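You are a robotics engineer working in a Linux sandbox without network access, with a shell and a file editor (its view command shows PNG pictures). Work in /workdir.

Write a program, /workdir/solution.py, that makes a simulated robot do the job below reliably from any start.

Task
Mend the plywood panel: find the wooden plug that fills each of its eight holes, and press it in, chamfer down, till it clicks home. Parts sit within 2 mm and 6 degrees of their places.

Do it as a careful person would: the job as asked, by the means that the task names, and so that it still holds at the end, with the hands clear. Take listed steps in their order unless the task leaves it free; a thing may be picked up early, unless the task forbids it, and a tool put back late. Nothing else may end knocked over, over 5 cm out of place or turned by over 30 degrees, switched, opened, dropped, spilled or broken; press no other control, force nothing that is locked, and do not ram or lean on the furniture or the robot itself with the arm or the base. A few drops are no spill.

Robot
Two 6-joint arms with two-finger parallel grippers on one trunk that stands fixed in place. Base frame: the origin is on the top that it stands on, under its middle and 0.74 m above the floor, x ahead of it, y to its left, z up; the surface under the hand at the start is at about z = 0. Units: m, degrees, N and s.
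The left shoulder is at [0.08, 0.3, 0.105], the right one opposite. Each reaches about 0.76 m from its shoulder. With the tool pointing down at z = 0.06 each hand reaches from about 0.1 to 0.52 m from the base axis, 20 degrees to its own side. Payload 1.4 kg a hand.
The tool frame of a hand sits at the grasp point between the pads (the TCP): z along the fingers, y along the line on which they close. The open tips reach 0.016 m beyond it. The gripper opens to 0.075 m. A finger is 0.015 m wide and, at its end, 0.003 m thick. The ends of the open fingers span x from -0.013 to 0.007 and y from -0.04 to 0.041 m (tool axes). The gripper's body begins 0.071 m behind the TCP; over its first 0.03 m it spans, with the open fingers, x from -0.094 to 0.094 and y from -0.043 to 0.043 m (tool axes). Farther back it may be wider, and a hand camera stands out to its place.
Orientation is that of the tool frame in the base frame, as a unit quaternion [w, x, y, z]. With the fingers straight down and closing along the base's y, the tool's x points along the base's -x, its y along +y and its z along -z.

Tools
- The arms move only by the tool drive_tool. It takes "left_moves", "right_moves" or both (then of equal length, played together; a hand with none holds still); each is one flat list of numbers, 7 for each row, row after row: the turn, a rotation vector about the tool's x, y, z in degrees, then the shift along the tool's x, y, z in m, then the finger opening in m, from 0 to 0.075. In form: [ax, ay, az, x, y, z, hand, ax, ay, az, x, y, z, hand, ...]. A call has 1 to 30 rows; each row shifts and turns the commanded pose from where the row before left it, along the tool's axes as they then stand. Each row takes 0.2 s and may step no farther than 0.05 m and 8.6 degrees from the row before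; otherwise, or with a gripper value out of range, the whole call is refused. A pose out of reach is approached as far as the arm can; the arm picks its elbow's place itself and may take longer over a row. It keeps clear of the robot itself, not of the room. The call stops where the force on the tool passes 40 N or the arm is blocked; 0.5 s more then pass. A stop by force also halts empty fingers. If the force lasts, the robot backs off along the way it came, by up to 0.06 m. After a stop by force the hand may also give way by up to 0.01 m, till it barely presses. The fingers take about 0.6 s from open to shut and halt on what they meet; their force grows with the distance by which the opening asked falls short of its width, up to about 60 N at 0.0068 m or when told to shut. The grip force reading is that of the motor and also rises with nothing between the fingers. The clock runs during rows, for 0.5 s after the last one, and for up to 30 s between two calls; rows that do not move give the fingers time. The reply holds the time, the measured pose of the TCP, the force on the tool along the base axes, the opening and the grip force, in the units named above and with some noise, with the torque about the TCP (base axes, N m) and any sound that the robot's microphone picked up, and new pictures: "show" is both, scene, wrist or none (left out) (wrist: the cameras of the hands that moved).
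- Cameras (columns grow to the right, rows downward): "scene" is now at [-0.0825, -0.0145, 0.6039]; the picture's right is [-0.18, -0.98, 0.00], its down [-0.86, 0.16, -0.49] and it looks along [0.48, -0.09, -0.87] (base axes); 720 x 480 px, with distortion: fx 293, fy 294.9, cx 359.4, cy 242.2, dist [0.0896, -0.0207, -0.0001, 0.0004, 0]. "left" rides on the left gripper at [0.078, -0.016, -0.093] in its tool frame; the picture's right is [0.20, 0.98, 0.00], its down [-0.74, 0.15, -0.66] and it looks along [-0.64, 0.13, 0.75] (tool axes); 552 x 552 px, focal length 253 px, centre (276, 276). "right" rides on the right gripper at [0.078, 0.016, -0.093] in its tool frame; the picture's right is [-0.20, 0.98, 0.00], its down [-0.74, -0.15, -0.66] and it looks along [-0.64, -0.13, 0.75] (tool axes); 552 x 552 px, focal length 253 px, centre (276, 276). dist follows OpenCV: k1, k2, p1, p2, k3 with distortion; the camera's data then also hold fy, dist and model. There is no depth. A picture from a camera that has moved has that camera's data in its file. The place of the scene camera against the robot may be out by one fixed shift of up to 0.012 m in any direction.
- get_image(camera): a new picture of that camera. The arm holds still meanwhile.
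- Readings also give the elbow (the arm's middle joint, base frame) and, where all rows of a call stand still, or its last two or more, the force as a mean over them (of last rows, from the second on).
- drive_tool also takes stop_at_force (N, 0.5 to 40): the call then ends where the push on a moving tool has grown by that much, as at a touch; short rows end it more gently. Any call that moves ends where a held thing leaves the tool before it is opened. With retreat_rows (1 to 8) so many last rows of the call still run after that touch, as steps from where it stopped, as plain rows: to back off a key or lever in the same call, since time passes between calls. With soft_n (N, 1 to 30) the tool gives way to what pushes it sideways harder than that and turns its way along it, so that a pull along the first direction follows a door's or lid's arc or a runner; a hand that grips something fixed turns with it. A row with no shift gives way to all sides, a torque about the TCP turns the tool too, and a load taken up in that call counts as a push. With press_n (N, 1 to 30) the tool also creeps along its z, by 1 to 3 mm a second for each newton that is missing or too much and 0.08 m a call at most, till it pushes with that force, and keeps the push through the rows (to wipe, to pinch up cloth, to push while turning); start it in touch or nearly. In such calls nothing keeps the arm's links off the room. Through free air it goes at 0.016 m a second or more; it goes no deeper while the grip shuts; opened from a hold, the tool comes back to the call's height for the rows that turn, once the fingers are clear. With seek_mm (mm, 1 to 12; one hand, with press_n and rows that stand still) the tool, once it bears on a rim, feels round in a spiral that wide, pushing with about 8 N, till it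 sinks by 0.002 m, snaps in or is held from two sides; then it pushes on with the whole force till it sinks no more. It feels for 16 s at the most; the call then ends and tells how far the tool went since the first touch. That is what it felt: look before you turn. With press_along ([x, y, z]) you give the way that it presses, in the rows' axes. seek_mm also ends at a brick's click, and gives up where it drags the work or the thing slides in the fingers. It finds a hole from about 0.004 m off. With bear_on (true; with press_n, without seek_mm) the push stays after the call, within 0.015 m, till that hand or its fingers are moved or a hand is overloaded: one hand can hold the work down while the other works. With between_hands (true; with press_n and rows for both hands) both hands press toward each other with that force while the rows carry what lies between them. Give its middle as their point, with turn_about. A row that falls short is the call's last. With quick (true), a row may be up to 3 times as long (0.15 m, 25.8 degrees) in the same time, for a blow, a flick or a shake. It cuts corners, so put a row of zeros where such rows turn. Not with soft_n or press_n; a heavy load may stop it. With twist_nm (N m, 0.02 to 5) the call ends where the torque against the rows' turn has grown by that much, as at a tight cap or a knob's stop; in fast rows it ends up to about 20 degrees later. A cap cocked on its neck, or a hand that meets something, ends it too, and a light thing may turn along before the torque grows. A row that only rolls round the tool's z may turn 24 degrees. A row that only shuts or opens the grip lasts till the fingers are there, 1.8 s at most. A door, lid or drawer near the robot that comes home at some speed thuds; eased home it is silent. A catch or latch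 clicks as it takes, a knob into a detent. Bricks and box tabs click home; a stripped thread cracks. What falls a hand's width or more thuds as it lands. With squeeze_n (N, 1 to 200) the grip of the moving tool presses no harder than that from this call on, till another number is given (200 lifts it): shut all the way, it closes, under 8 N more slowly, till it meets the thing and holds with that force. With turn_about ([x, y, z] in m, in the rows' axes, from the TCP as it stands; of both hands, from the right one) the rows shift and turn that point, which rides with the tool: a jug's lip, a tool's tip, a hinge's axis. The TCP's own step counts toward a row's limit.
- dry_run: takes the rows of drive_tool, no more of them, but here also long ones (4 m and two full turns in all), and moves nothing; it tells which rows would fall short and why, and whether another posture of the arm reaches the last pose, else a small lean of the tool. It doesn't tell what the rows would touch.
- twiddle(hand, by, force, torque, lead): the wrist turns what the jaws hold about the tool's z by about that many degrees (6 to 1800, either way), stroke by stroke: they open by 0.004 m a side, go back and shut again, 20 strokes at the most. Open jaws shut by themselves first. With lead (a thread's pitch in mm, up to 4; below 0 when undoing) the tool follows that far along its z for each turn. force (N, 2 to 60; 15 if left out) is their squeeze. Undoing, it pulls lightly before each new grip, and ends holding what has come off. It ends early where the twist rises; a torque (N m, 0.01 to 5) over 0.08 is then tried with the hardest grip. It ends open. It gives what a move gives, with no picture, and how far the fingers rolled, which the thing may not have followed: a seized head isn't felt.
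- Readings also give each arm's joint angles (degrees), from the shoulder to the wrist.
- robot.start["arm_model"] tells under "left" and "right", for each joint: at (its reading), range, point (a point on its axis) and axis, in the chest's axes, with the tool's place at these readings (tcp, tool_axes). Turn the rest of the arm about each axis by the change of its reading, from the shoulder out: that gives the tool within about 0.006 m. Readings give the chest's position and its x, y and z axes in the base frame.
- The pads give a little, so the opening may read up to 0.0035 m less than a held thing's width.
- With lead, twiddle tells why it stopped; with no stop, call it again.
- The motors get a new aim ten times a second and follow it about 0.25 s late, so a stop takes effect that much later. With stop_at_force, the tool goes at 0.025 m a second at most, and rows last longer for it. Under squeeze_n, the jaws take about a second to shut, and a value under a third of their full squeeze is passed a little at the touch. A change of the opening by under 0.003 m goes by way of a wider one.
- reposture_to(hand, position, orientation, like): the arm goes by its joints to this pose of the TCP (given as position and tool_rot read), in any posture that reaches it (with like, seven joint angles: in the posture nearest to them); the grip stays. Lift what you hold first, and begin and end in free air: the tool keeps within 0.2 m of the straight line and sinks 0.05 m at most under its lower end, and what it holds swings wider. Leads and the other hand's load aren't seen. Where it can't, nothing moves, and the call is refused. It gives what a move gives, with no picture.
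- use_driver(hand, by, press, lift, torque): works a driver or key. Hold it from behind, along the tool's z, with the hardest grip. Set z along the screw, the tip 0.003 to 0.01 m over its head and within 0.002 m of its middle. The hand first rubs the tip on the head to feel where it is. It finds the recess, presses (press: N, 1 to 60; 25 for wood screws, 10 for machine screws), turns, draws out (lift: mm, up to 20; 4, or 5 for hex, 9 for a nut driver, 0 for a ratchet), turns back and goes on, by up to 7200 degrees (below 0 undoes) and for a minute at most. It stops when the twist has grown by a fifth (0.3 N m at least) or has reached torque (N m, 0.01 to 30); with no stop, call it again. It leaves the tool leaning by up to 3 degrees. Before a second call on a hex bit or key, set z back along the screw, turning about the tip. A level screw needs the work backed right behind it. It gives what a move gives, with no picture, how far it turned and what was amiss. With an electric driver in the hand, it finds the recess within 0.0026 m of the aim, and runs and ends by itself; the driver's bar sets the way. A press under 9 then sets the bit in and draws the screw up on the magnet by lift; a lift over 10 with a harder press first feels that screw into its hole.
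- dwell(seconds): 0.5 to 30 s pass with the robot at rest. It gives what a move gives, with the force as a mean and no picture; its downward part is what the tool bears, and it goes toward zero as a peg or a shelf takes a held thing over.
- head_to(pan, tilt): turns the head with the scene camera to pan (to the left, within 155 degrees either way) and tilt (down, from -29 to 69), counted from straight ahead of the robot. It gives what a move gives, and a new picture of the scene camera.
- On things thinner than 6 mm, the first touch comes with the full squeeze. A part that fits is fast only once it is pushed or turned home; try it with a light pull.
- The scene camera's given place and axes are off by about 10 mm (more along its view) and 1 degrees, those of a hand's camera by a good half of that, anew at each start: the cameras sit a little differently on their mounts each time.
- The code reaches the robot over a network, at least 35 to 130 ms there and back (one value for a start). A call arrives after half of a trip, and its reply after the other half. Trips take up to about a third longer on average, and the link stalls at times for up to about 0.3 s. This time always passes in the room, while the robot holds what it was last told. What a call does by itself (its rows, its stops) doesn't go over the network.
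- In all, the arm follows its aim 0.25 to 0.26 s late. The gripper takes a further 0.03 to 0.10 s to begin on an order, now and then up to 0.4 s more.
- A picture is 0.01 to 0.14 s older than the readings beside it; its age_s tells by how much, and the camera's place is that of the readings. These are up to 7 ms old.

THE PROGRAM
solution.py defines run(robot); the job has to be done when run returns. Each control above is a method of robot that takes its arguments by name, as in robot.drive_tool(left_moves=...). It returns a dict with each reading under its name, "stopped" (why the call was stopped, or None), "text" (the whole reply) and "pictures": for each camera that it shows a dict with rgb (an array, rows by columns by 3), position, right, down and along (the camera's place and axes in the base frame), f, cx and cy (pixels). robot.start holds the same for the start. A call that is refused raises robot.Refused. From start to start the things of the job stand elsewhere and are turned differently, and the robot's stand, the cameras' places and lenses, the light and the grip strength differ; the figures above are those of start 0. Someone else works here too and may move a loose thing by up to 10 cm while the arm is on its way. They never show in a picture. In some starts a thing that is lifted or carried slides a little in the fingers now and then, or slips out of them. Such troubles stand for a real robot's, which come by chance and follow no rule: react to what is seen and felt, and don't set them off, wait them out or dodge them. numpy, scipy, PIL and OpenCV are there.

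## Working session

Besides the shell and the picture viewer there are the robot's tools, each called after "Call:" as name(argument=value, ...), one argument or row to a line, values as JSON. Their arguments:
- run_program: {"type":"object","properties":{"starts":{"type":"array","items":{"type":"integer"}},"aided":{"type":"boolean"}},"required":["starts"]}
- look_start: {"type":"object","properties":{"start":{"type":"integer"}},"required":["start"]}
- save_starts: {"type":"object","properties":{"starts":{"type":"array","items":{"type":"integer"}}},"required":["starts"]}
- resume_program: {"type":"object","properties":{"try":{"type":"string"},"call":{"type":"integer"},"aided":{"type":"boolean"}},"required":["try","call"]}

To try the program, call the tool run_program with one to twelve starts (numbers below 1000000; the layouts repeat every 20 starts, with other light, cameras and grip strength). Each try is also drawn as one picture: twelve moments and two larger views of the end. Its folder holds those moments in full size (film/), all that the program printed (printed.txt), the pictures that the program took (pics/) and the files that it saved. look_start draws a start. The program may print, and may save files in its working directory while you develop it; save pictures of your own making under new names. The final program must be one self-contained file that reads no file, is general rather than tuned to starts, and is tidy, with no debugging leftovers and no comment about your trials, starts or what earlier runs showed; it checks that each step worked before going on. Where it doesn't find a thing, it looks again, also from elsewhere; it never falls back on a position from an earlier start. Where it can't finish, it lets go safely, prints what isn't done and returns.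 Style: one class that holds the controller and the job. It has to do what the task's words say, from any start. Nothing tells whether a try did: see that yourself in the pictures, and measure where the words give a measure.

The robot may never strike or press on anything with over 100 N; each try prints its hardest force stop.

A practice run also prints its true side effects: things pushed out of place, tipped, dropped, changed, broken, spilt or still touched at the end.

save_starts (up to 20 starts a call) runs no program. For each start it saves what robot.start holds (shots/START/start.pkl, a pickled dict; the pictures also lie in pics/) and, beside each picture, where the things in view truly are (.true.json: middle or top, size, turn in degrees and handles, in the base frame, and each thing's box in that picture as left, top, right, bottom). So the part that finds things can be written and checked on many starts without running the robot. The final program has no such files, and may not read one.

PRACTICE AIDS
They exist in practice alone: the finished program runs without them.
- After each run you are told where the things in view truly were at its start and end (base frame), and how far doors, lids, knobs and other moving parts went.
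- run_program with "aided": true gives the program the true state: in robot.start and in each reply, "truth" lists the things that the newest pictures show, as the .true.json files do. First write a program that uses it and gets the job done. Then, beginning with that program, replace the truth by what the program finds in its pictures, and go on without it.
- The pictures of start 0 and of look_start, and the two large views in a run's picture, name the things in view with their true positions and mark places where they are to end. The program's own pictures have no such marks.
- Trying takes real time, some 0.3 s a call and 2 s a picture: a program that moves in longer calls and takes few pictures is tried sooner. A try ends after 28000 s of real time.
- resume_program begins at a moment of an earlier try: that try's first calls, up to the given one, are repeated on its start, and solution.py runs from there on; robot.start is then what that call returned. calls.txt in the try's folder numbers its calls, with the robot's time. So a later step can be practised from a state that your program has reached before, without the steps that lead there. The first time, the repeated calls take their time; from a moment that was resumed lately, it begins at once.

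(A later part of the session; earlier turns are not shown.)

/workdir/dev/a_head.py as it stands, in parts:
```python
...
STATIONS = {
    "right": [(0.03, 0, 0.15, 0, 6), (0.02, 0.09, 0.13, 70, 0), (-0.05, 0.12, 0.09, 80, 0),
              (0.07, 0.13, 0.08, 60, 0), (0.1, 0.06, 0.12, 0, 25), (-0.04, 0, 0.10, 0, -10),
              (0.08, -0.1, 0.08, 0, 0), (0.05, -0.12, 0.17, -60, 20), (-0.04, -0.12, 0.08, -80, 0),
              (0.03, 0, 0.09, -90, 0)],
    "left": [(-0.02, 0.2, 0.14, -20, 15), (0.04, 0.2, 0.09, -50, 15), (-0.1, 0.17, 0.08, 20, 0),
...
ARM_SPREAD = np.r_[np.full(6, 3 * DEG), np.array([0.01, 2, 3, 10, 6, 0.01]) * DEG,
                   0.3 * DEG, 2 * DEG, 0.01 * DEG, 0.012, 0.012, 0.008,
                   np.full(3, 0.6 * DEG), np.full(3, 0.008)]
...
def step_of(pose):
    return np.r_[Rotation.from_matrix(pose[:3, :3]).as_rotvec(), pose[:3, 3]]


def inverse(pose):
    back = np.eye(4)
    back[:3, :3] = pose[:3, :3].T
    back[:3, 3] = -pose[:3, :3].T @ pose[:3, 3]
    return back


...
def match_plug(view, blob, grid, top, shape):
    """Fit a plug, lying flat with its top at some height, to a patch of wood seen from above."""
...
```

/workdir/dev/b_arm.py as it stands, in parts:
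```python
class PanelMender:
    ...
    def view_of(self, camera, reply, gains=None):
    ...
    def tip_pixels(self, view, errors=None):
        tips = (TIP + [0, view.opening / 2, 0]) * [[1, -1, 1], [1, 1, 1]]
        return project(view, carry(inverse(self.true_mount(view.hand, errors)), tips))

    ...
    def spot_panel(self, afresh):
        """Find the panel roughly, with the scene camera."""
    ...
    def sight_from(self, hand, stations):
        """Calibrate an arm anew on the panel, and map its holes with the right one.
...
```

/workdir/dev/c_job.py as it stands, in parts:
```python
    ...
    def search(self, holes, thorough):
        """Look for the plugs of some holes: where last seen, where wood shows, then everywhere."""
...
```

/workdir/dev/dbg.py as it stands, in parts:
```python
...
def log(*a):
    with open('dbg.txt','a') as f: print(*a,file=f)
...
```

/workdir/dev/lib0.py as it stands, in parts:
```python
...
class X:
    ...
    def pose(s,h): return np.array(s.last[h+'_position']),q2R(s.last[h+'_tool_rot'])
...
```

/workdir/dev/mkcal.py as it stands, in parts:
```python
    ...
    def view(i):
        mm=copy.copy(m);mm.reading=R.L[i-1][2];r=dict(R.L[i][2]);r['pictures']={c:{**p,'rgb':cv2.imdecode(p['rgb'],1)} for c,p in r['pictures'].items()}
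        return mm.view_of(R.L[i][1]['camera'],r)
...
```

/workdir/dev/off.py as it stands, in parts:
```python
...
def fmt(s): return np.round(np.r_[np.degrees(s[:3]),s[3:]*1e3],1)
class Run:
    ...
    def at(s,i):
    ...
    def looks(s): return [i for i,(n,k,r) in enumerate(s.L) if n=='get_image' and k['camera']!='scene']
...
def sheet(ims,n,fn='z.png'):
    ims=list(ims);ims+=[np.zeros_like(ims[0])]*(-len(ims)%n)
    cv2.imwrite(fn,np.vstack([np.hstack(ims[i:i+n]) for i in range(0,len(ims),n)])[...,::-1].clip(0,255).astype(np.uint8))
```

View /workdir/z.png

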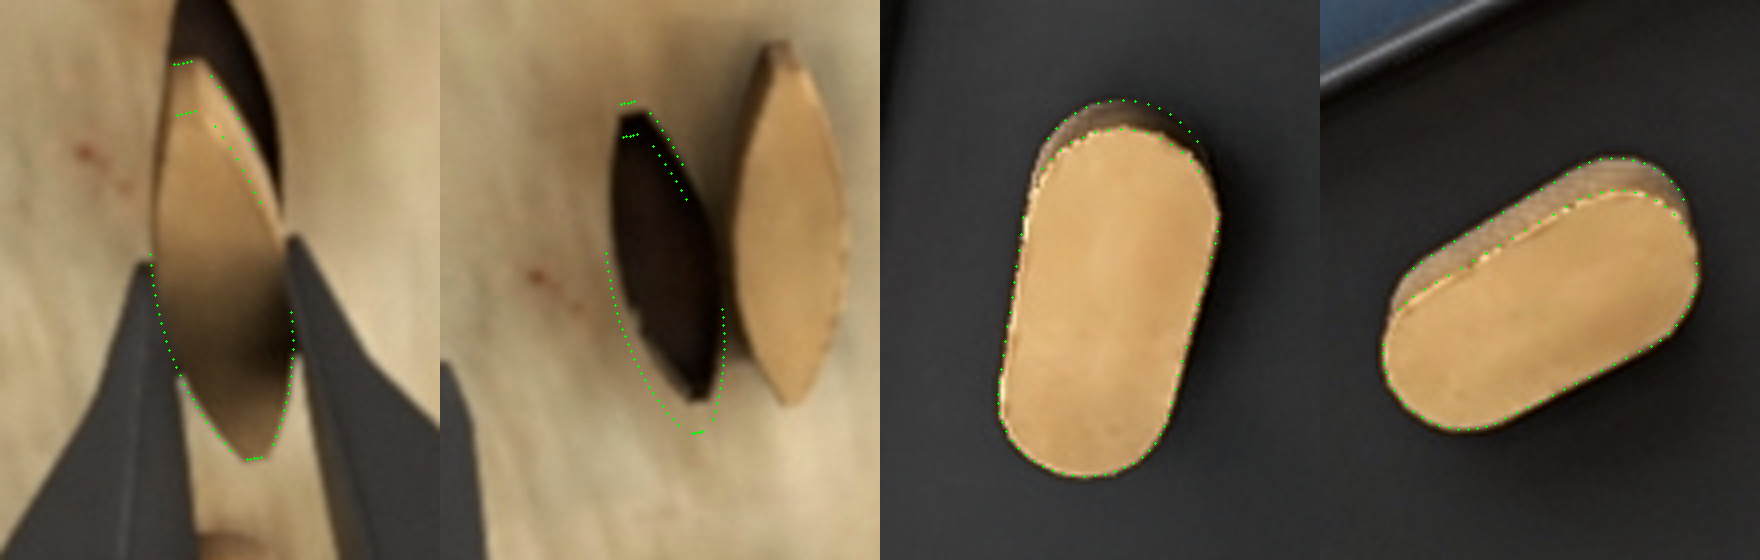

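```bash
cd /workdir; for s in 26 31 32 27; do echo $s; grep -E "=====|seek| top|down" runs/024_start$s/dbg.txt | grep -v ">>" | awk '/=====/{h=$4" "$7;next} /down/{d=$NF;next} {print h,"down",d,$0}' | sed -E 's/ [0-9]+s  +/ /; s/  +/ /g' | cut -c1-110; done; grep -h -o "stopped in row.*" runs/019_start25/dbg.txt | sort | uniq -c | cut -c1-200 | head -3; python - <<'E'
import pickle
L=pickle.load(open('runs/019_start25/log.pkl','rb'))
print({r['stopped'] for n,k,r in L if r.get('stopped')})
E
```

```text
26
round 25 down -0.9] 69 seek [ 0.3 -1.1 -0.1 0.2 -0.7 -1.6] [0.5, -0.2, 9.7] False
round 25 down -0.9] 70 seek push [ 0.4 -1.3 -0.1 0.2 -0.6 -2.1] [4.6, 0.2, 18.6] False
round 25 down -0.9] 85 top [ 0. -0.7 -0.1 -0.2 -0.1 7.5] [3.3, -0.7, 5.5] True
boat 58 down -0.3] 107 seek [-0.5 -0. -0.5 0.6 -0. -0.3] [-1.3, -1.9, 9.2] False
boat 58 down -0.3] 108 seek push [-0.9 0.2 -0.2 0.5 -0.4 -1. ] [-0.3, 2.0, 24.5] False
boat 58 down -0.3] 122 top [ 0.5 -0.2 0.1 -0.1 0.3 7.3] [0.2, 1.2, 9.8] True
boat 82 down 0.6] 165 seek [ 0.1 -0.6 0.3 0.1 -0.1 -0.8] [0.3, 0.1, 0.0] True
round 30 down 1.6] 189 seek [-0.1 -0.2 0.1 0.2 1. 0.6] [-0.1, -3.2, 10.0] False
round 30 down 1.6] 190 seek push [-0. -0.4 0.2 0.2 0.8 -0.2] [1.6, -1.2, 21.4] False
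round 30 down 1.6] 205 top [-0. -0.5 -0.1 -0.4 0.1 7.7] [2.6, 1.1, 7.4] True
oval 62 down -0.4] 251 seek [ 0.5 -0.2 0.2 -0.9 0. -0.1] [-1.6, 0.8, 9.3] False
oval 62 down -0.4] 252 seek push [ 0.7 -0.3 0.2 -0.7 0.2 -0.8] [1.0, -2.1, 22.0] False
oval 62 down -0.4] 266 top [-0.4 -0.3 -0.1 0.3 -0.1 7.1] [2.4, -1.8, 7.5] True
round 20 down ] 311 seek [-0. -0.6 -0.5 -0.6 0.7 0.3] [-0.5, 0.7, -0.7] False
round 20 down ] 312 seek push [-0. -0.7 -0.6 -0.1 0.3 -0.5] [2.9, -0.3, 12.5] False
round 20 down ] 324 top [ 0. -0.4 -0.3 -1.6 -0.1 7.8] [1.8, 1.2, 8.3] True
round 40 down -0.3] 369 seek [ 0.2 -0.5 -0.1 -0. 0.2 -0.9] [3.6, 1.5, 1.7] True
oval 46 down 1.7] 414 seek [-0.8 0.5 -0.1 0.1 -0.3 -0.4] [1.5, 0.6, 11.9] False
oval 46 down 1.7] 415 seek push [-1.2 0.2 -0.1 0.2 -0.3 -1. ] [1.9, 1.9, 17.9] False
oval 46 down 1.7] 431 top [ 0.5 -0.4 -0. 0.1 -0.9 5.8] [2.1, 2.8, 5.5] False
oval 46 down 1.7] 432 top [ 1.3 -0.6 -0. -0.2 -0.4 7.8] [1.3, 2.0, 7.4] True
31
round 30 down 1.3] 70 seek [-0.3 -0.2 -0.5 -0.1 0.1 1.7] [-0.4, -1.9, 9.0] False
round 30 down 1.3] 71 seek push [-0.3 -0.2 -0.2 0.1 0.6 1. ] [1.0, 0.0, 21.5] False
round 30 down 1.3] 86 top [ 0. -0.7 -0.1 -0.2 -0.1 7.2] [1.2, 2.4, 8.7] True
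boat 83 down ] 108 seek [ 0.9 3.4 -0.4 -0.8 0.1 1.2] [-1.4, -1.9, 9.7] False
boat 83 down ] 109 seek push [ 0.9 3.5 -0.2 -0.8 0.3 0.1] [-0.6, -5.3, 22.1] False
boat 83 down ] 124 top [-1.3 0.3 0.1 1. 0.5 4.2] [-0.4, -0.9, 8.8] False
boat 83 down ] 125 top [-1.4 0.4 0.1 1.4 -0.4 8.7] [-1.0, -2.2, 13.5] True
round 26 down 1.2] 147 seek [ 0. 0.5 -0.4 1. 0.5 -0.9] [-4.1, 1.8, 10.4] False
round 26 down 1.2] 148 seek push [ 0.1 0.4 -0.1 0.9 1.1 -1.9] [1.2, -1.4, 20.9] False
round 26 down 1.2] 163 top [-0. -0. -0.2 1.8 -0.4 7.4] [3.3, -2.3, 8.4] True
oval 46 down ] 185 seek [-0.6 0.1 -0.2 -1. 0.5 -0. ] [0.8, 0.4, -1.0] True
boat 59 down -0.8] 236 seek [-0.6 -0.1 0.2 0.3 0.7 -0.6] [-0.5, 0.9, 10.9] False
boat 59 down -0.8] 237 seek push [-0.5 0.6 0.2 -1.3 2.1 -3.3] [-1.2, 2.7, 26.1] False
boat 59 down -0.8] 251 top [ 0.4 0.1 0.2 0.1 -0.3 7.1] [-0.7, 0.8, 12.2] True
oval 62 down ] 312 seek [0.2 0.2 0.3 0.5 0.7 0.5] [-0.7, 0.2, 10.5] False
oval 62 down ] 313 seek push [ 0.3 0.3 0.3 0. -0. -1. ] [1.5, -2.0, 24.6] False
oval 62 down ] 327 top [-0.4 -0.7 0.3 -0.6 0.1 7.5] [0.2, -0.9, 9.7] True
round 21 down -0.2] 372 seek [-0.2 0. -0.6 0.3 -0.9 -1.2] [-1.8, 0.6, 8.9] False
round 21 down -0.2] 373 seek push [-0.1 0.2 -0.2 -0.5 0.1 -2.5] [0.9, 0.8, 26.9] False
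round 21 down -0.2] 387 top [ 0.2 -0.3 -0.1 0.2 0.1 7.5] [0.6, -0.4, 9.5] True
round 40 down 2.3] 432 seek [ 0.1 0.3 -0.4 0.5 0.2 0.6] [1.1, 1.4, 11.9] False
round 40 down 2.3] 433 seek push [ 0. -0.1 -0.2 0.5 0.5 -0.6] [1.7, -0.4, 22.1] False
round 40 down 2.3] 448 top [-0. -0.6 -0. -0.3 -0.4 5.3] [2.2, 1.4, 9.6] False
round 40 down 2.3] 449 top [ 0.1 -1.2 -0.2 -0.5 -0.1 9.5] [0.6, 0.4, 13.4] True
32
round 25 down 2.6] 63 seek [-0.2 -0.4 -0.6 0.3 1.4 1.4] [-0.1, -1.0, 11.0] False
round 25 down 2.6] 64 seek push [ 0.2 -0.8 -0.1 0.1 1.7 0.6] [2.6, -2.4, 18.6] False
round 25 down 2.6] 79 top [-0.2 -0.5 -0.1 -0.6 0.7 7.2] [3.4, -1.8, 5.9] True
boat 58 down -0.8] 126 seek [-0.2 0.5 -0.1 -0.5 0.1 -1. ] [0.3, 0.2, 0.2] True
round 20 down ] 173 seek [-0. -0.1 -0.3 -0.4 0.4 -0.3] [1.3, -0.1, -0.3] True
round 40 down 0.9] 464 seek [ 0. -0.9 0.1 -0.3 -0.1 0.5] [-0.5, 1.1, 0.1] True
boat 83 down 0.1] 513 seek [ 1.9 -0.2 -0.5 -1.1 0. -0.9] [-1.5, -3.7, 9.8] False
boat 83 down 0.1] 514 seek push [ 2.6 -0.1 -0.5 -1.3 -0.1 -1.8] [-0.3, -4.6, 18.9] False
boat 83 down 0.1] 529 top [-0.8 0.2 -0.2 0. -0.2 4.1] [3.8, -1.8, 8.0] False
boat 83 down 0.1] 530 top [-1.8 0.5 -0.1 0.4 -0.4 4.8] [2.1, -1.6, 12.6] False
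boat 83 down -2.3] 553 seek [-0.6 0.4 -0.6 -1.8 -0.3 -2.8] [-1.2, -2.9, 11.7] False
boat 83 down -2.3] 554 seek push [-0.3 0.5 0.2 -1.7 -0.2 -3.6] [-1.8, -3.4, 19.1] False
boat 83 down -2.3] 569 top [-1. 0.1 -0.2 0.1 1.7 5.8] [1.6, -0.4, 5.0] False
boat 83 down -2.3] 570 top [-1.2 0.2 -0.3 -0.3 1.1 6.9] [3.5, -1.0, 10.8] False
round 30 down 2.6] 653 seek [ 0. 0.1 -0.6 -0.1 0.6 1.5] [-0.9, -3.0, 9.1] False
round 30 down 2.6] 654 seek push [-0. -0.1 -0.2 -0.2 0.8 0.9] [1.5, 0.2, 19.5] False
round 30 down 2.6] 669 top [-0. -0.3 0. 0.1 0.4 7.5] [1.8, 1.6, 6.8] True
oval 46 down 0.7] 712 seek [-0.8 0.4 0.4 -0.1 -0.2 -0.8] [1.2, 3.4, 10.7] False
oval 46 down 0.7] 713 seek push [-1.1 0.4 0.4 -0.5 0.1 -1.7] [0.9, 1.1, 18.3] False
oval 46 down 0.7] 728 top [ 0.9 -0.3 0.1 0.2 -0.5 6.8] [2.0, 1.9, 4.2] True
27
round 25 down -1.1] 65 seek [-0. -0.3 -0. -0.4 -0.2 -0. ] [-0.4, -0.3, 0.8] True
boat 82 down -0.9] 89 seek [-0.4 0. 0.5 -0.3 -0.6 -1.2] [-0.3, 0.3, -1.7] True
round 30 down 1.8] 113 seek [ 0.1 -0.4 -0.6 0.5 -0.8 3. ] [-2.1, -0.4, 8.9] False
round 30 down 1.8] 114 seek push [-0. -0.3 -0.5 0.6 -0.2 2.3] [2.4, 1.2, 20.1] False
round 30 down 1.8] 129 top [-0.1 -0.3 0. 0.4 -0.8 6.9] [3.0, 1.5, 7.7] True
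boat 58 down -2.2] 174 seek [-2.2 -1.9 0.1 -1.1 0.4 1. ] [-2.5, 1.4, 9.0] False
boat 58 down -2.2] 175 seek push [-2.3 -1.9 0.1 -0.8 0.2 -0.1] [-1.0, 4.5, 22.8] False
boat 58 down -2.2] 189 top [ 2.7 -0.1 -0.1 -1.6 -8. 5.9] [0.9, 0.4, 7.4] False
boat 58 down -2.2] 190 top [ 4.2 -0.6 -0.4 -3. -14. 16. ] [0.3, 1.0, 7.9] False
oval 46 down 0.2] 534 seek [-0.9 0.4 -0.3 -0.8 -0.5 0.4] [0.2, 1.3, 0.2] True
round 20 down 0.4] 581 seek [-0.1 -0.1 -0.8 0.5 0.3 -0.7] [-2.7, 0.4, 9.4] False
round 20 down 0.4] 582 seek push [ 0. 0. -0.7 0.6 0.3 -1.1] [0.8, 0.9, 21.8] False
round 20 down 0.4] 597 top [ 0. -0.5 0.1 -0.9 -0.4 7.4] [1.0, -0.7, 8.7] True
round 40 down 0.3] 642 seek [-0.1 -0.9 -0. 0. -0.6 0.1] [-0.6, 1.7, 10.8] False
round 40 down 0.3] 643 seek push [-0.2 -1.6 0.1 0. -0. -0.8] [1.0, 0.6, 19.3] False
round 40 down 0.3] 658 top [ 0.6 -0.7 0.2 -0.4 -0.5 5.9] [3.2, 0.6, 6.3] True
      1 stopped in row 2 (right hand): it sank and bears again, or is held from two sides; the commanded pose is now t snap ['the right tool went since the first touch: [-0.0001, -0.0001, -0.0052]', '
      1 stopped in row 2 (right hand): it sank and bears again, or is held from two sides; the commanded pose is now t snap ['the right tool went since the first touch: [-0.0006, -0.0002, -0.0051]']
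      1 stopped in row 2 (right hand): it sank and bears again, or is held from two sides; the commanded pose is now t snap ['the right tool went since the first touch: [-0.0016, 0.0021, -0.0065]', 's
{'stopped in row 2 (right hand): it sank and bears again, or is held from two sides; the commanded pose is now the measured one', 'stopped in row 2 (right hand): the force on the tool passed its limit at 40 N (the readings are from after the stop); the commanded pose is now the measured one'}
```

```bash
cd /workdir; cat > dev/t25.py <<'E'
exec(open('dev/off.py').read())
R=Run('024_start30')
ks=R.looks()[:10]
m,_=R.at(22)
print(np.round(m.arms['right'].errors/ARM_SPREAD,1))
ims=[]
vs=[R.at(i)[1] for i in ks]
for v in vs[:7]: ims.append(cv2.resize(v.rgb,None,fx=.7,fy=.7,interpolation=cv2.INTER_AREA))
still=np.percentile([view.rgb.max(2) for view in vs], 80, axis=0).astype(np.float32)
still=np.dstack([still]*3).copy()
for u in m.tip_pixels(vs[0],0*ARM_SPREAD): cv2.circle(still,tuple(u.astype(int)),3,(0,255,0),-1)
for u in m.tip_pixels(vs[0]): cv2.circle(still,tuple(u.astype(int)),3,(255,0,0),-1)
ims.append(cv2.resize(still,None,fx=.7,fy=.7,interpolation=cv2.INTER_AREA))
print(R.gains)
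sheet(ims,4)
E
python dev/t25.py
```

```text
[-0.2 -1.8  0.3 -0.2 -0.3  0.7 -0.   3.2 -1.3 -1.2 -0.2  0.  -1.2  0.6 -0.   0.   0.  -2.6  1.1 -0.4 -0.1 -0.5  1.7 -1.1]
{'scene': array([1.4251, 1.4546, 1.5629], dtype=float32), 'left': array([1.1818, 1.107 , 1.1162], dtype=float32), 'right': array([1.2745, 1.3226, 1.3807], dtype=float32)}
```

View /workdir/z.png

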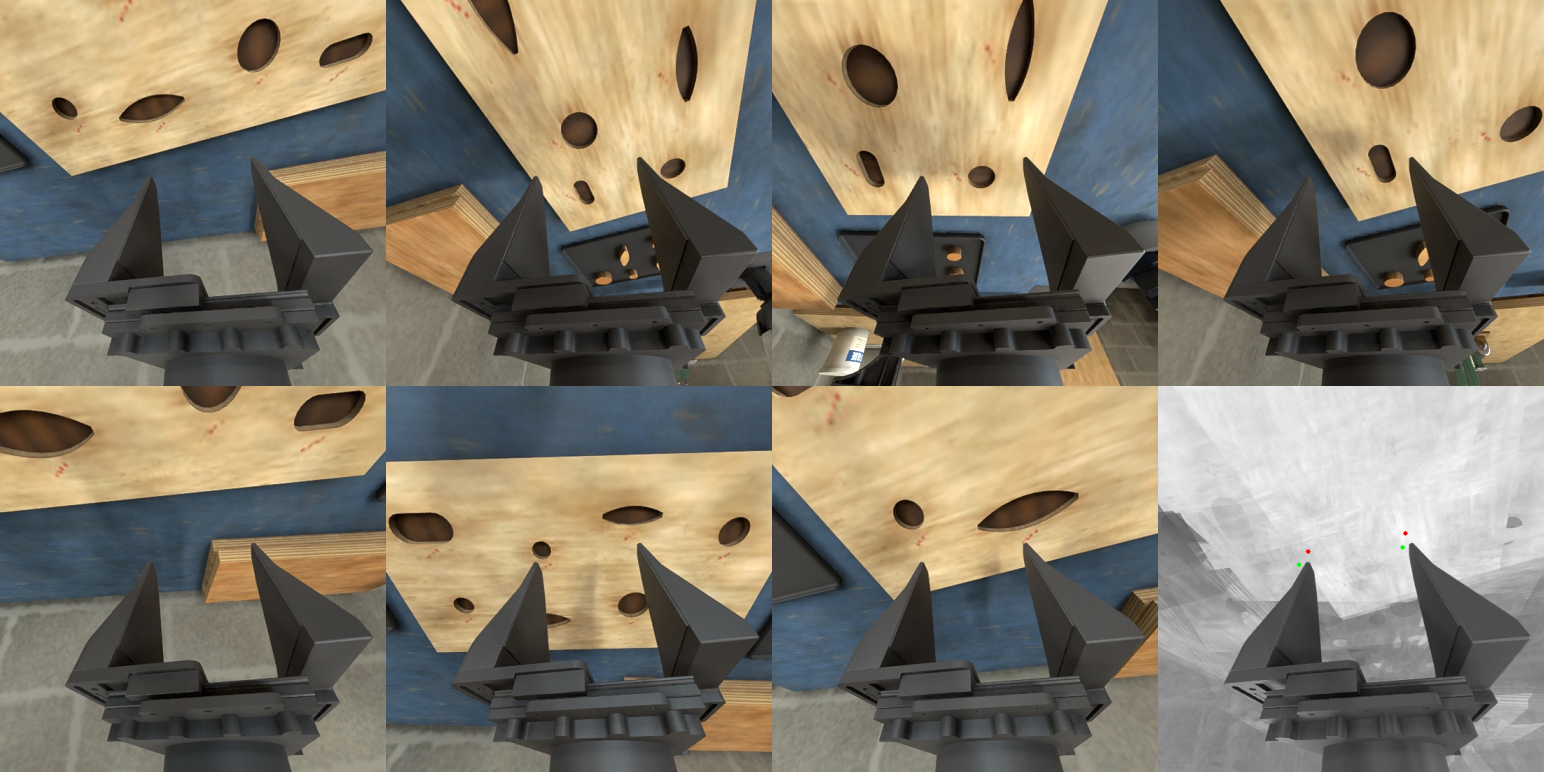

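```bash
cd /workdir; cat > dev/t27.py <<'E'
exec(open('dev/off.py').read())
import sys
for name in sys.argv[1:]:
    R=Run(name)
    for i,(n,k,r) in enumerate(R.L):
        if k.get('seek_mm') and not r.get('heard'):
            p=np.array(r['right_position'][:2])
            ts=[t for t in r['truth'] if 'plug' in t['name'] and 'tray' not in t['name']]
            t=min(ts,key=lambda t:np.linalg.norm(np.array(t['centre'][:2])-p))
            rel=next(j for j in range(i,len(R.L)) if R.L[j][2].get('right_opening',0)>r['right_opening']+.005 or R.L[j][0]=='get_image')
            end=next(j for j in range(rel,len(R.L)) if R.L[j][2].get('heard') or R.L[j][0]=='get_image')
            g=lambda j:[(round(u['centre'][0]*1e3),round(u['centre'][1]*1e3),round(u['centre'][2]*1e3),u['tilt']) for u in R.L[j][2].get('truth',[]) if u['name']==t['name']]
            e=g(end)[0] if g(end) else (0,0,0,0)
            print(name[-2:],i,t['name'][:11],*[[(a[0]-e[0],a[1]-e[1],a[2],a[3]) for a in g(j)] for j in (i-1,i,i+1,rel+1)],e[2:],R.L[end][2].get('heard'))
E
python dev/t27.py 024_start26 024_start31 024_start32 024_start27 | tr -d '[]'
```

```text
26 69 small round (0, -1, 32, 1) (0, 0, 25, 1) (0, 0, 25, 1) (0, -1, 26, 0) (25, 0) snap
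26 107 small boat  (0, -1, 31, 0) (0, -1, 26, 1) (0, -1, 26, 1) (0, -1, 26, 0) (25, 0) snap
26 189 medium roun (0, 0, 31, 0) (0, 0, 27, 0) (0, 0, 27, 1) (0, 0, 26, 0) (25, 0) snap
26 251 large oval  (0, 0, 32, 0) (0, 0, 27, 0) (0, 0, 27, 1) (0, 0, 27, 1) (26, 1) snap
26 311 tiny round  (0, -1, 33, 1) (-1, 0, 27, 1) (-1, 0, 27, 1) (0, 0, 26, 0) (25, 0) snap
26 414 small oval  (0, 0, 32, 0) (-1, 0, 27, 1) (-1, 0, 27, 1) (-1, 0, 27, 1) (25, 3) snap
31 70 medium roun (0, -1, 31, 0) (0, -1, 29, 1) (0, -1, 29, 1) (0, 0, 26, 0) (25, 0) snap
31 108 large boat  (-1, 2, 32, 0) (-1, 2, 29, 4) (-1, 2, 29, 4) (-1, 0, 29, 4) (25, 0) snap
31 147 small round (0, 0, 31, 0) (0, 0, 27, 0) (0, 0, 27, 0) (0, 0, 26, 0) (25, 0) snap
31 236 small boat  (1, -1, 32, 0) (1, -1, 26, 1) (1, -1, 26, 1) (1, -1, 26, 0) (25, 0) snap
31 312 large oval  (0, 0, 32, 0) (0, 0, 28, 0) (0, 0, 28, 0) (0, 0, 28, 0) (25, 0) snap
31 372 tiny round  (0, -1, 31, 0) (0, 0, 26, 0) (0, 0, 26, 0) (0, 0, 26, 0) (25, 0) snap
31 432 large round (0, 0, 32, 0) (0, 0, 28, 0) (0, 0, 28, 0) (0, 0, 28, 0) (25, 0) snap
32 63 small round (1, 0, 34, 0) (-1, 0, 28, 0) (-1, 0, 28, 0) (-1, 0, 26, 0) (25, 0) snap
32 513 large boat  (0, -1, 35, 1) (1, 0, 28, 5) (1, 0, 28, 6) (0, 0, 29, 7) (29, 13) None
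32 553 large boat  (-1, 2, 33, 10) (-2, 3, 29, 10) (-2, 2, 29, 10) (-2, 3, 30, 10) (32, 45) None
32 653 medium roun (-1, 0, 31, 1) (-1, 0, 28, 0) (-1, 0, 28, 0) (0, 0, 26, 0) (25, 0) snap
32 712 small oval  (-1, 0, 32, 0) (-1, 0, 26, 1) (-1, 0, 26, 1) (-1, 0, 26, 1) (26, 2) snap
27 113 medium roun (0, 0, 31, 0) (0, 0, 30, 0) (0, 0, 30, 0) (0, 0, 26, 0) (25, 0) snap
27 174 small boat  (19, 4, 32, 0) (20, 4, 28, 7) (20, 4, 28, 8) (20, 4, 29, 9) (32, 0) None
27 581 tiny round  (0, 0, 31, 0) (0, 0, 26, 0) (0, 0, 26, 0) (0, 0, 26, 0) (25, 0) snap
27 642 large round (0, 0, 32, 1) (0, 0, 27, 1) (0, 0, 27, 2) (0, 0, 27, 1) (26, 2) snap
```

```bash
cd /workdir; (awk '$1>=468 && $1<=513 || /truth/&&p{print;p=1;next}{p=0}' runs/024_start32/dbg.txt;  echo; awk '$1>=88 && $1<=108 || /truth/&&p{print;p=1;next}{p=0}' runs/024_start31/dbg.txt) | grep -v -E "blob|watch" | cut -c1-140; grep -h -A1 truth runs/024_start{26,27,31,32}/dbg.txt | python -c "
import sys,re,numpy as np
e=[]
for l in sys.stdin:
    m=re.search(r'truth \[\(\[(.*?)\], (\d+), .*?\)\] \[(.*)\]',l)
    if m:
        t=eval(m[1]);p=[float(x) for x in m[3].split()]
        if t[2]<0.07: e.append(round((p[2]-t[2]-0.008)*1e3,1))
print(e)"
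```

```text
468 694s ===== boat hole of 83 by 28 mm 1
473 700s plan right False 29.1974 [ 0.321  -0.7139  0.0195] -50.1492
478 706s down [ 0.2 -0.1  0.1  0.1 -0.7 -0.1]
479 707s shut 0.0267 0.0284
         truth [([0.318, -0.713, 0.048], 1, -50.0)] [ 0.3193 -0.7134  0.0558]
481 709s grip [ 0.   0.  -0.4  2.2 -0.6  0.1] 0.93
         truth [([0.268, -0.635, 0.098], 9, -57.0)] [ 0.271  -0.6372  0.1053]
484 712s spots 708
484 712s relay to [ 0.2    -0.6853  0.016 ] -90.0
493 724s ===== boat hole of 83 by 28 mm 2
495 725s plan right True 0.5022 [ 0.1996 -0.6845  0.0157] 90.0243
500 730s down [-0.2 -0.1  0.1 -0.5  0.5  0.1]
501 731s shut 0.0266 0.0284
         truth [([0.197, -0.683, 0.05], 1, -89.0)] [ 0.1991 -0.6825  0.0583]
503 733s grip [ 0.  -0.   0.   0.8 -0.8 -0. ] 0.83
503 733s    slid [ 0.  -1.3  0.1  1.1 -0.9 -0.8] 0.93
         truth [([0.431, -0.328, 0.049], 1, -81.0)] [ 0.4324 -0.3289  0.0553]
505 737s grip [ 0.   0.   1.  -0.1  0.3  0. ] 0.91
505 737s panel [ 0.1  0.  -0.1 -0.9 -0.2  0.4] 1.0 107 1.0 22
512 742s   landed [ 0.1  0.  -0.1 -0.9 -0.   7.4] [0.4, 0.5, 0.7]
513 760s   seek [ 1.9 -0.2 -0.5 -1.1  0.  -0.9] [-1.5, -3.7, 9.8] False

88 168s ===== boat hole of 83 by 28 mm 1
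90 175s plan right True 0.0631 [ 0.1506 -0.6577  0.0201] -74.4097
95 180s down [-0.1  0.4  0.   0.8  0.1  2. ]
96 181s shut 0.0268 0.0283
         truth [([0.158, -0.659, 0.054], 0, -75.0)] [ 0.1493 -0.6539  0.0619]
98 183s grip [ 0.  -0.  -0.2  1.  -0.9  0.7] 0.91
         truth [([0.339, -0.346, 0.054], 1, -91.0)] [ 0.3254 -0.3386  0.0603]
100 187s grip [ 0.  -0.   0.4  1.  -0.6  1. ] 0.91
100 187s panel [ 0.1  0.1 -0.  -1.1 -0.3  0.3] 1.0 245 1.0 26
107 193s   landed [ 0.  -0.1  0.   0.3  0.3  5.4] [1.4, -0.3, 2.8]
108 210s   seek [ 0.9  3.4 -0.4 -0.8  0.1  1.2] [-1.4, -1.9, 9.7] False
[0.2, 0.5, -0.7, -2.0, -0.5, 0.1, -1.0, 0.5, -0.3, -1.6, 0.0, -0.1, 0.0, -0.7, -1.4, -0.2, 0.1, -0.5, -1.8, -0.6, -0.2, 0.3, -0.2, 0.2, -1.5, 0.4, -0.5, -0.8, -0.1, -1.5, -1.2, -0.2, -0.7, -1.3, 0.5, -0.4, -0.8, 0.3, -0.7, -0.4, -1.8, -0.1, -1.7, -0.7, -0.6, 0.3, -0.6, 0.1, -0.2, -2.0, -1.7, -0.8, -0.3, -0.4, -0.4, -0.8, -0.1, -0.2, -0.7, -0.4, -0.3, -1.6, -0.9, -0.8, -0.9, 0.8, 0.5, -1.1, 0.7, -0.2, -0.2, 0.3, -1.7, -6.9, -5.2, 0.5, -0.8, -0.8, 0.0, -0.6]
```

```bash
cd /workdir
cat > dev/t28.py <<'E'
exec(open('dev/off.py').read())
import sys
class Replay(PanelMender):
    def __init__(s,R):
        st=dict(R.L[0][2]);st['pictures']={c:{**p,'rgb':cv2.imdecode(p['rgb'],1)} for c,p in st['pictures'].items()}
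        super().__init__(Record(start=st));s.R=R;s.i=0;s.verbose=False
    def travel(s,*a): pass
    def trace(s,*a): print(*a)
    def look(s,c):
        s.i=next(i for i in s.R.looks() if i>s.i and s.R.L[i][1]['camera']==c)
        s.reading=next(r for n,k,r in s.R.L[s.i::-1] if 'time' in r)
        r=dict(s.R.L[s.i][2]);r['pictures']={c:{**p,'rgb':cv2.imdecode(p['rgb'],1)} for c,p in r['pictures'].items()};s.v=s.view_of(c,r);return s.v
    def sight_panel(s,hand,*a):
        ok=super().sight_panel(hand,*a);v=s.v;arm=s.arms[hand]
        if s.verbose: print(s.i,ok,hasattr(v,'fit') and (round(v.fit.support,2),v.fit.seen,fmt(step_of(inverse(s.panel)@v.pose@v.fit.pose))),arm.tips is not None,np.round(np.abs(arm.errors/ARM_SPREAD).max(),1),[(k.kind[0],round(k.length*1e3),round(k.width*1e3)) for k in s.holes])
        return ok
if __name__=='__main__':
  for name in sys.argv[1:]:
    m=Replay(Run(name));m.verbose=len(sys.argv)==2;m.spot_panel(False);print(name,m.sight_from('right',STATIONS['right']))
    print([(k.kind[0],round(k.length*1e3,1),round(k.width*1e3,1)) for k in sorted(m.holes,key=lambda k:k.length)],m.panel[:2,3],m.R.L[0][2]['truth'][0]['centre'])
E
python dev/t28.py 024_start30 | sed 's/np.float64//g'
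```

```text
2 True ((1.0), 51, array([  2.5,   1.4,   0.9, -10.1,  -6.2,  10.1])) False 0.5 []
4 True ((1.0), 52, array([-0. ,  0. , -0. ,  1.1,  0.9, -0.7])) False 0.5 []
6 True ((1.0), 39, array([ 0.2,  0.1,  0. , -0.2,  0.1, -0.6])) True 0.9 []
8 True ((0.85), 254, array([ 0. , -0.3, -0.5, -0.5, -0.5,  0.6])) True 2.6 [('r', 26, 26), ('r', 40, 40), ('o', 82, 26), ('o', 44, 22), ('o', 58, 17), ('r', 30, 30)]
10 True ((0.78), 177, array([ 0.2, -0.8, -0.4,  2.3,  1.5,  0.6])) True 2.0 [('r', 26, 26), ('r', 40, 40), ('o', 82, 26), ('o', 46, 20), ('b', 58, 19), ('r', 30, 30)]
12 True ((0.76), 379, array([ 0. ,  0.1, -0. ,  2. , -0.3,  0.3])) True 1.1 [('r', 25, 25), ('r', 40, 40), ('o', 81, 27), ('o', 46, 20), ('b', 58, 18), ('r', 30, 30)]
14 False ((0.57), 191, array([-0.1,  1.1, -0.5,  1.8,  2.5,  1.1])) True 1.1 [('r', 25, 25), ('r', 40, 40), ('o', 80, 27), ('o', 46, 20), ('b', 58, 18), ('r', 30, 30), ('o', 62, 31)]
16 True ((0.82), 245, array([ 0.2,  0.3, -0.7,  0.4,  1.6,  0.2])) True 1.6 [('r', 25, 25), ('r', 40, 40), ('o', 80, 27), ('o', 46, 20), ('b', 58, 18), ('r', 30, 30), ('o', 62, 31)]
18 True ((0.85), 219, array([-0.1, -0.1, -0.6,  0.5,  1.6, -0. ])) True 1.4 [('r', 25, 25), ('r', 40, 40), ('o', 80, 27), ('o', 46, 20), ('b', 58, 18), ('r', 30, 30), ('o', 62, 31)]
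20 True ((0.85), 375, array([ 0.3, -0.3,  0.1, -1.2, -0.3, -0.4])) True 1.4 [('r', 26, 26), ('r', 40, 40), ('o', 80, 27), ('o', 46, 20), ('b', 58, 18), ('r', 30, 30), ('o', 63, 31), ('r', 20, 20)]
sighted right [0.9 0.6 1.8 0.6 0.4 1.4 0.8 1.2 1.2] True 1.2
024_start30 True
[('r', (20.3), (20.3)), ('r', (25.5), (25.5)), ('r', (30.3), (30.3)), ('r', (40.3), (40.3)), ('o', (46.2), (20.5)), ('b', (58.4), (18.4)), ('o', (62.5), (30.5)), ('o', (83.5), (25.0))] [ 0.3566 -0.2675] [0.35, -0.271, 0.012]
```

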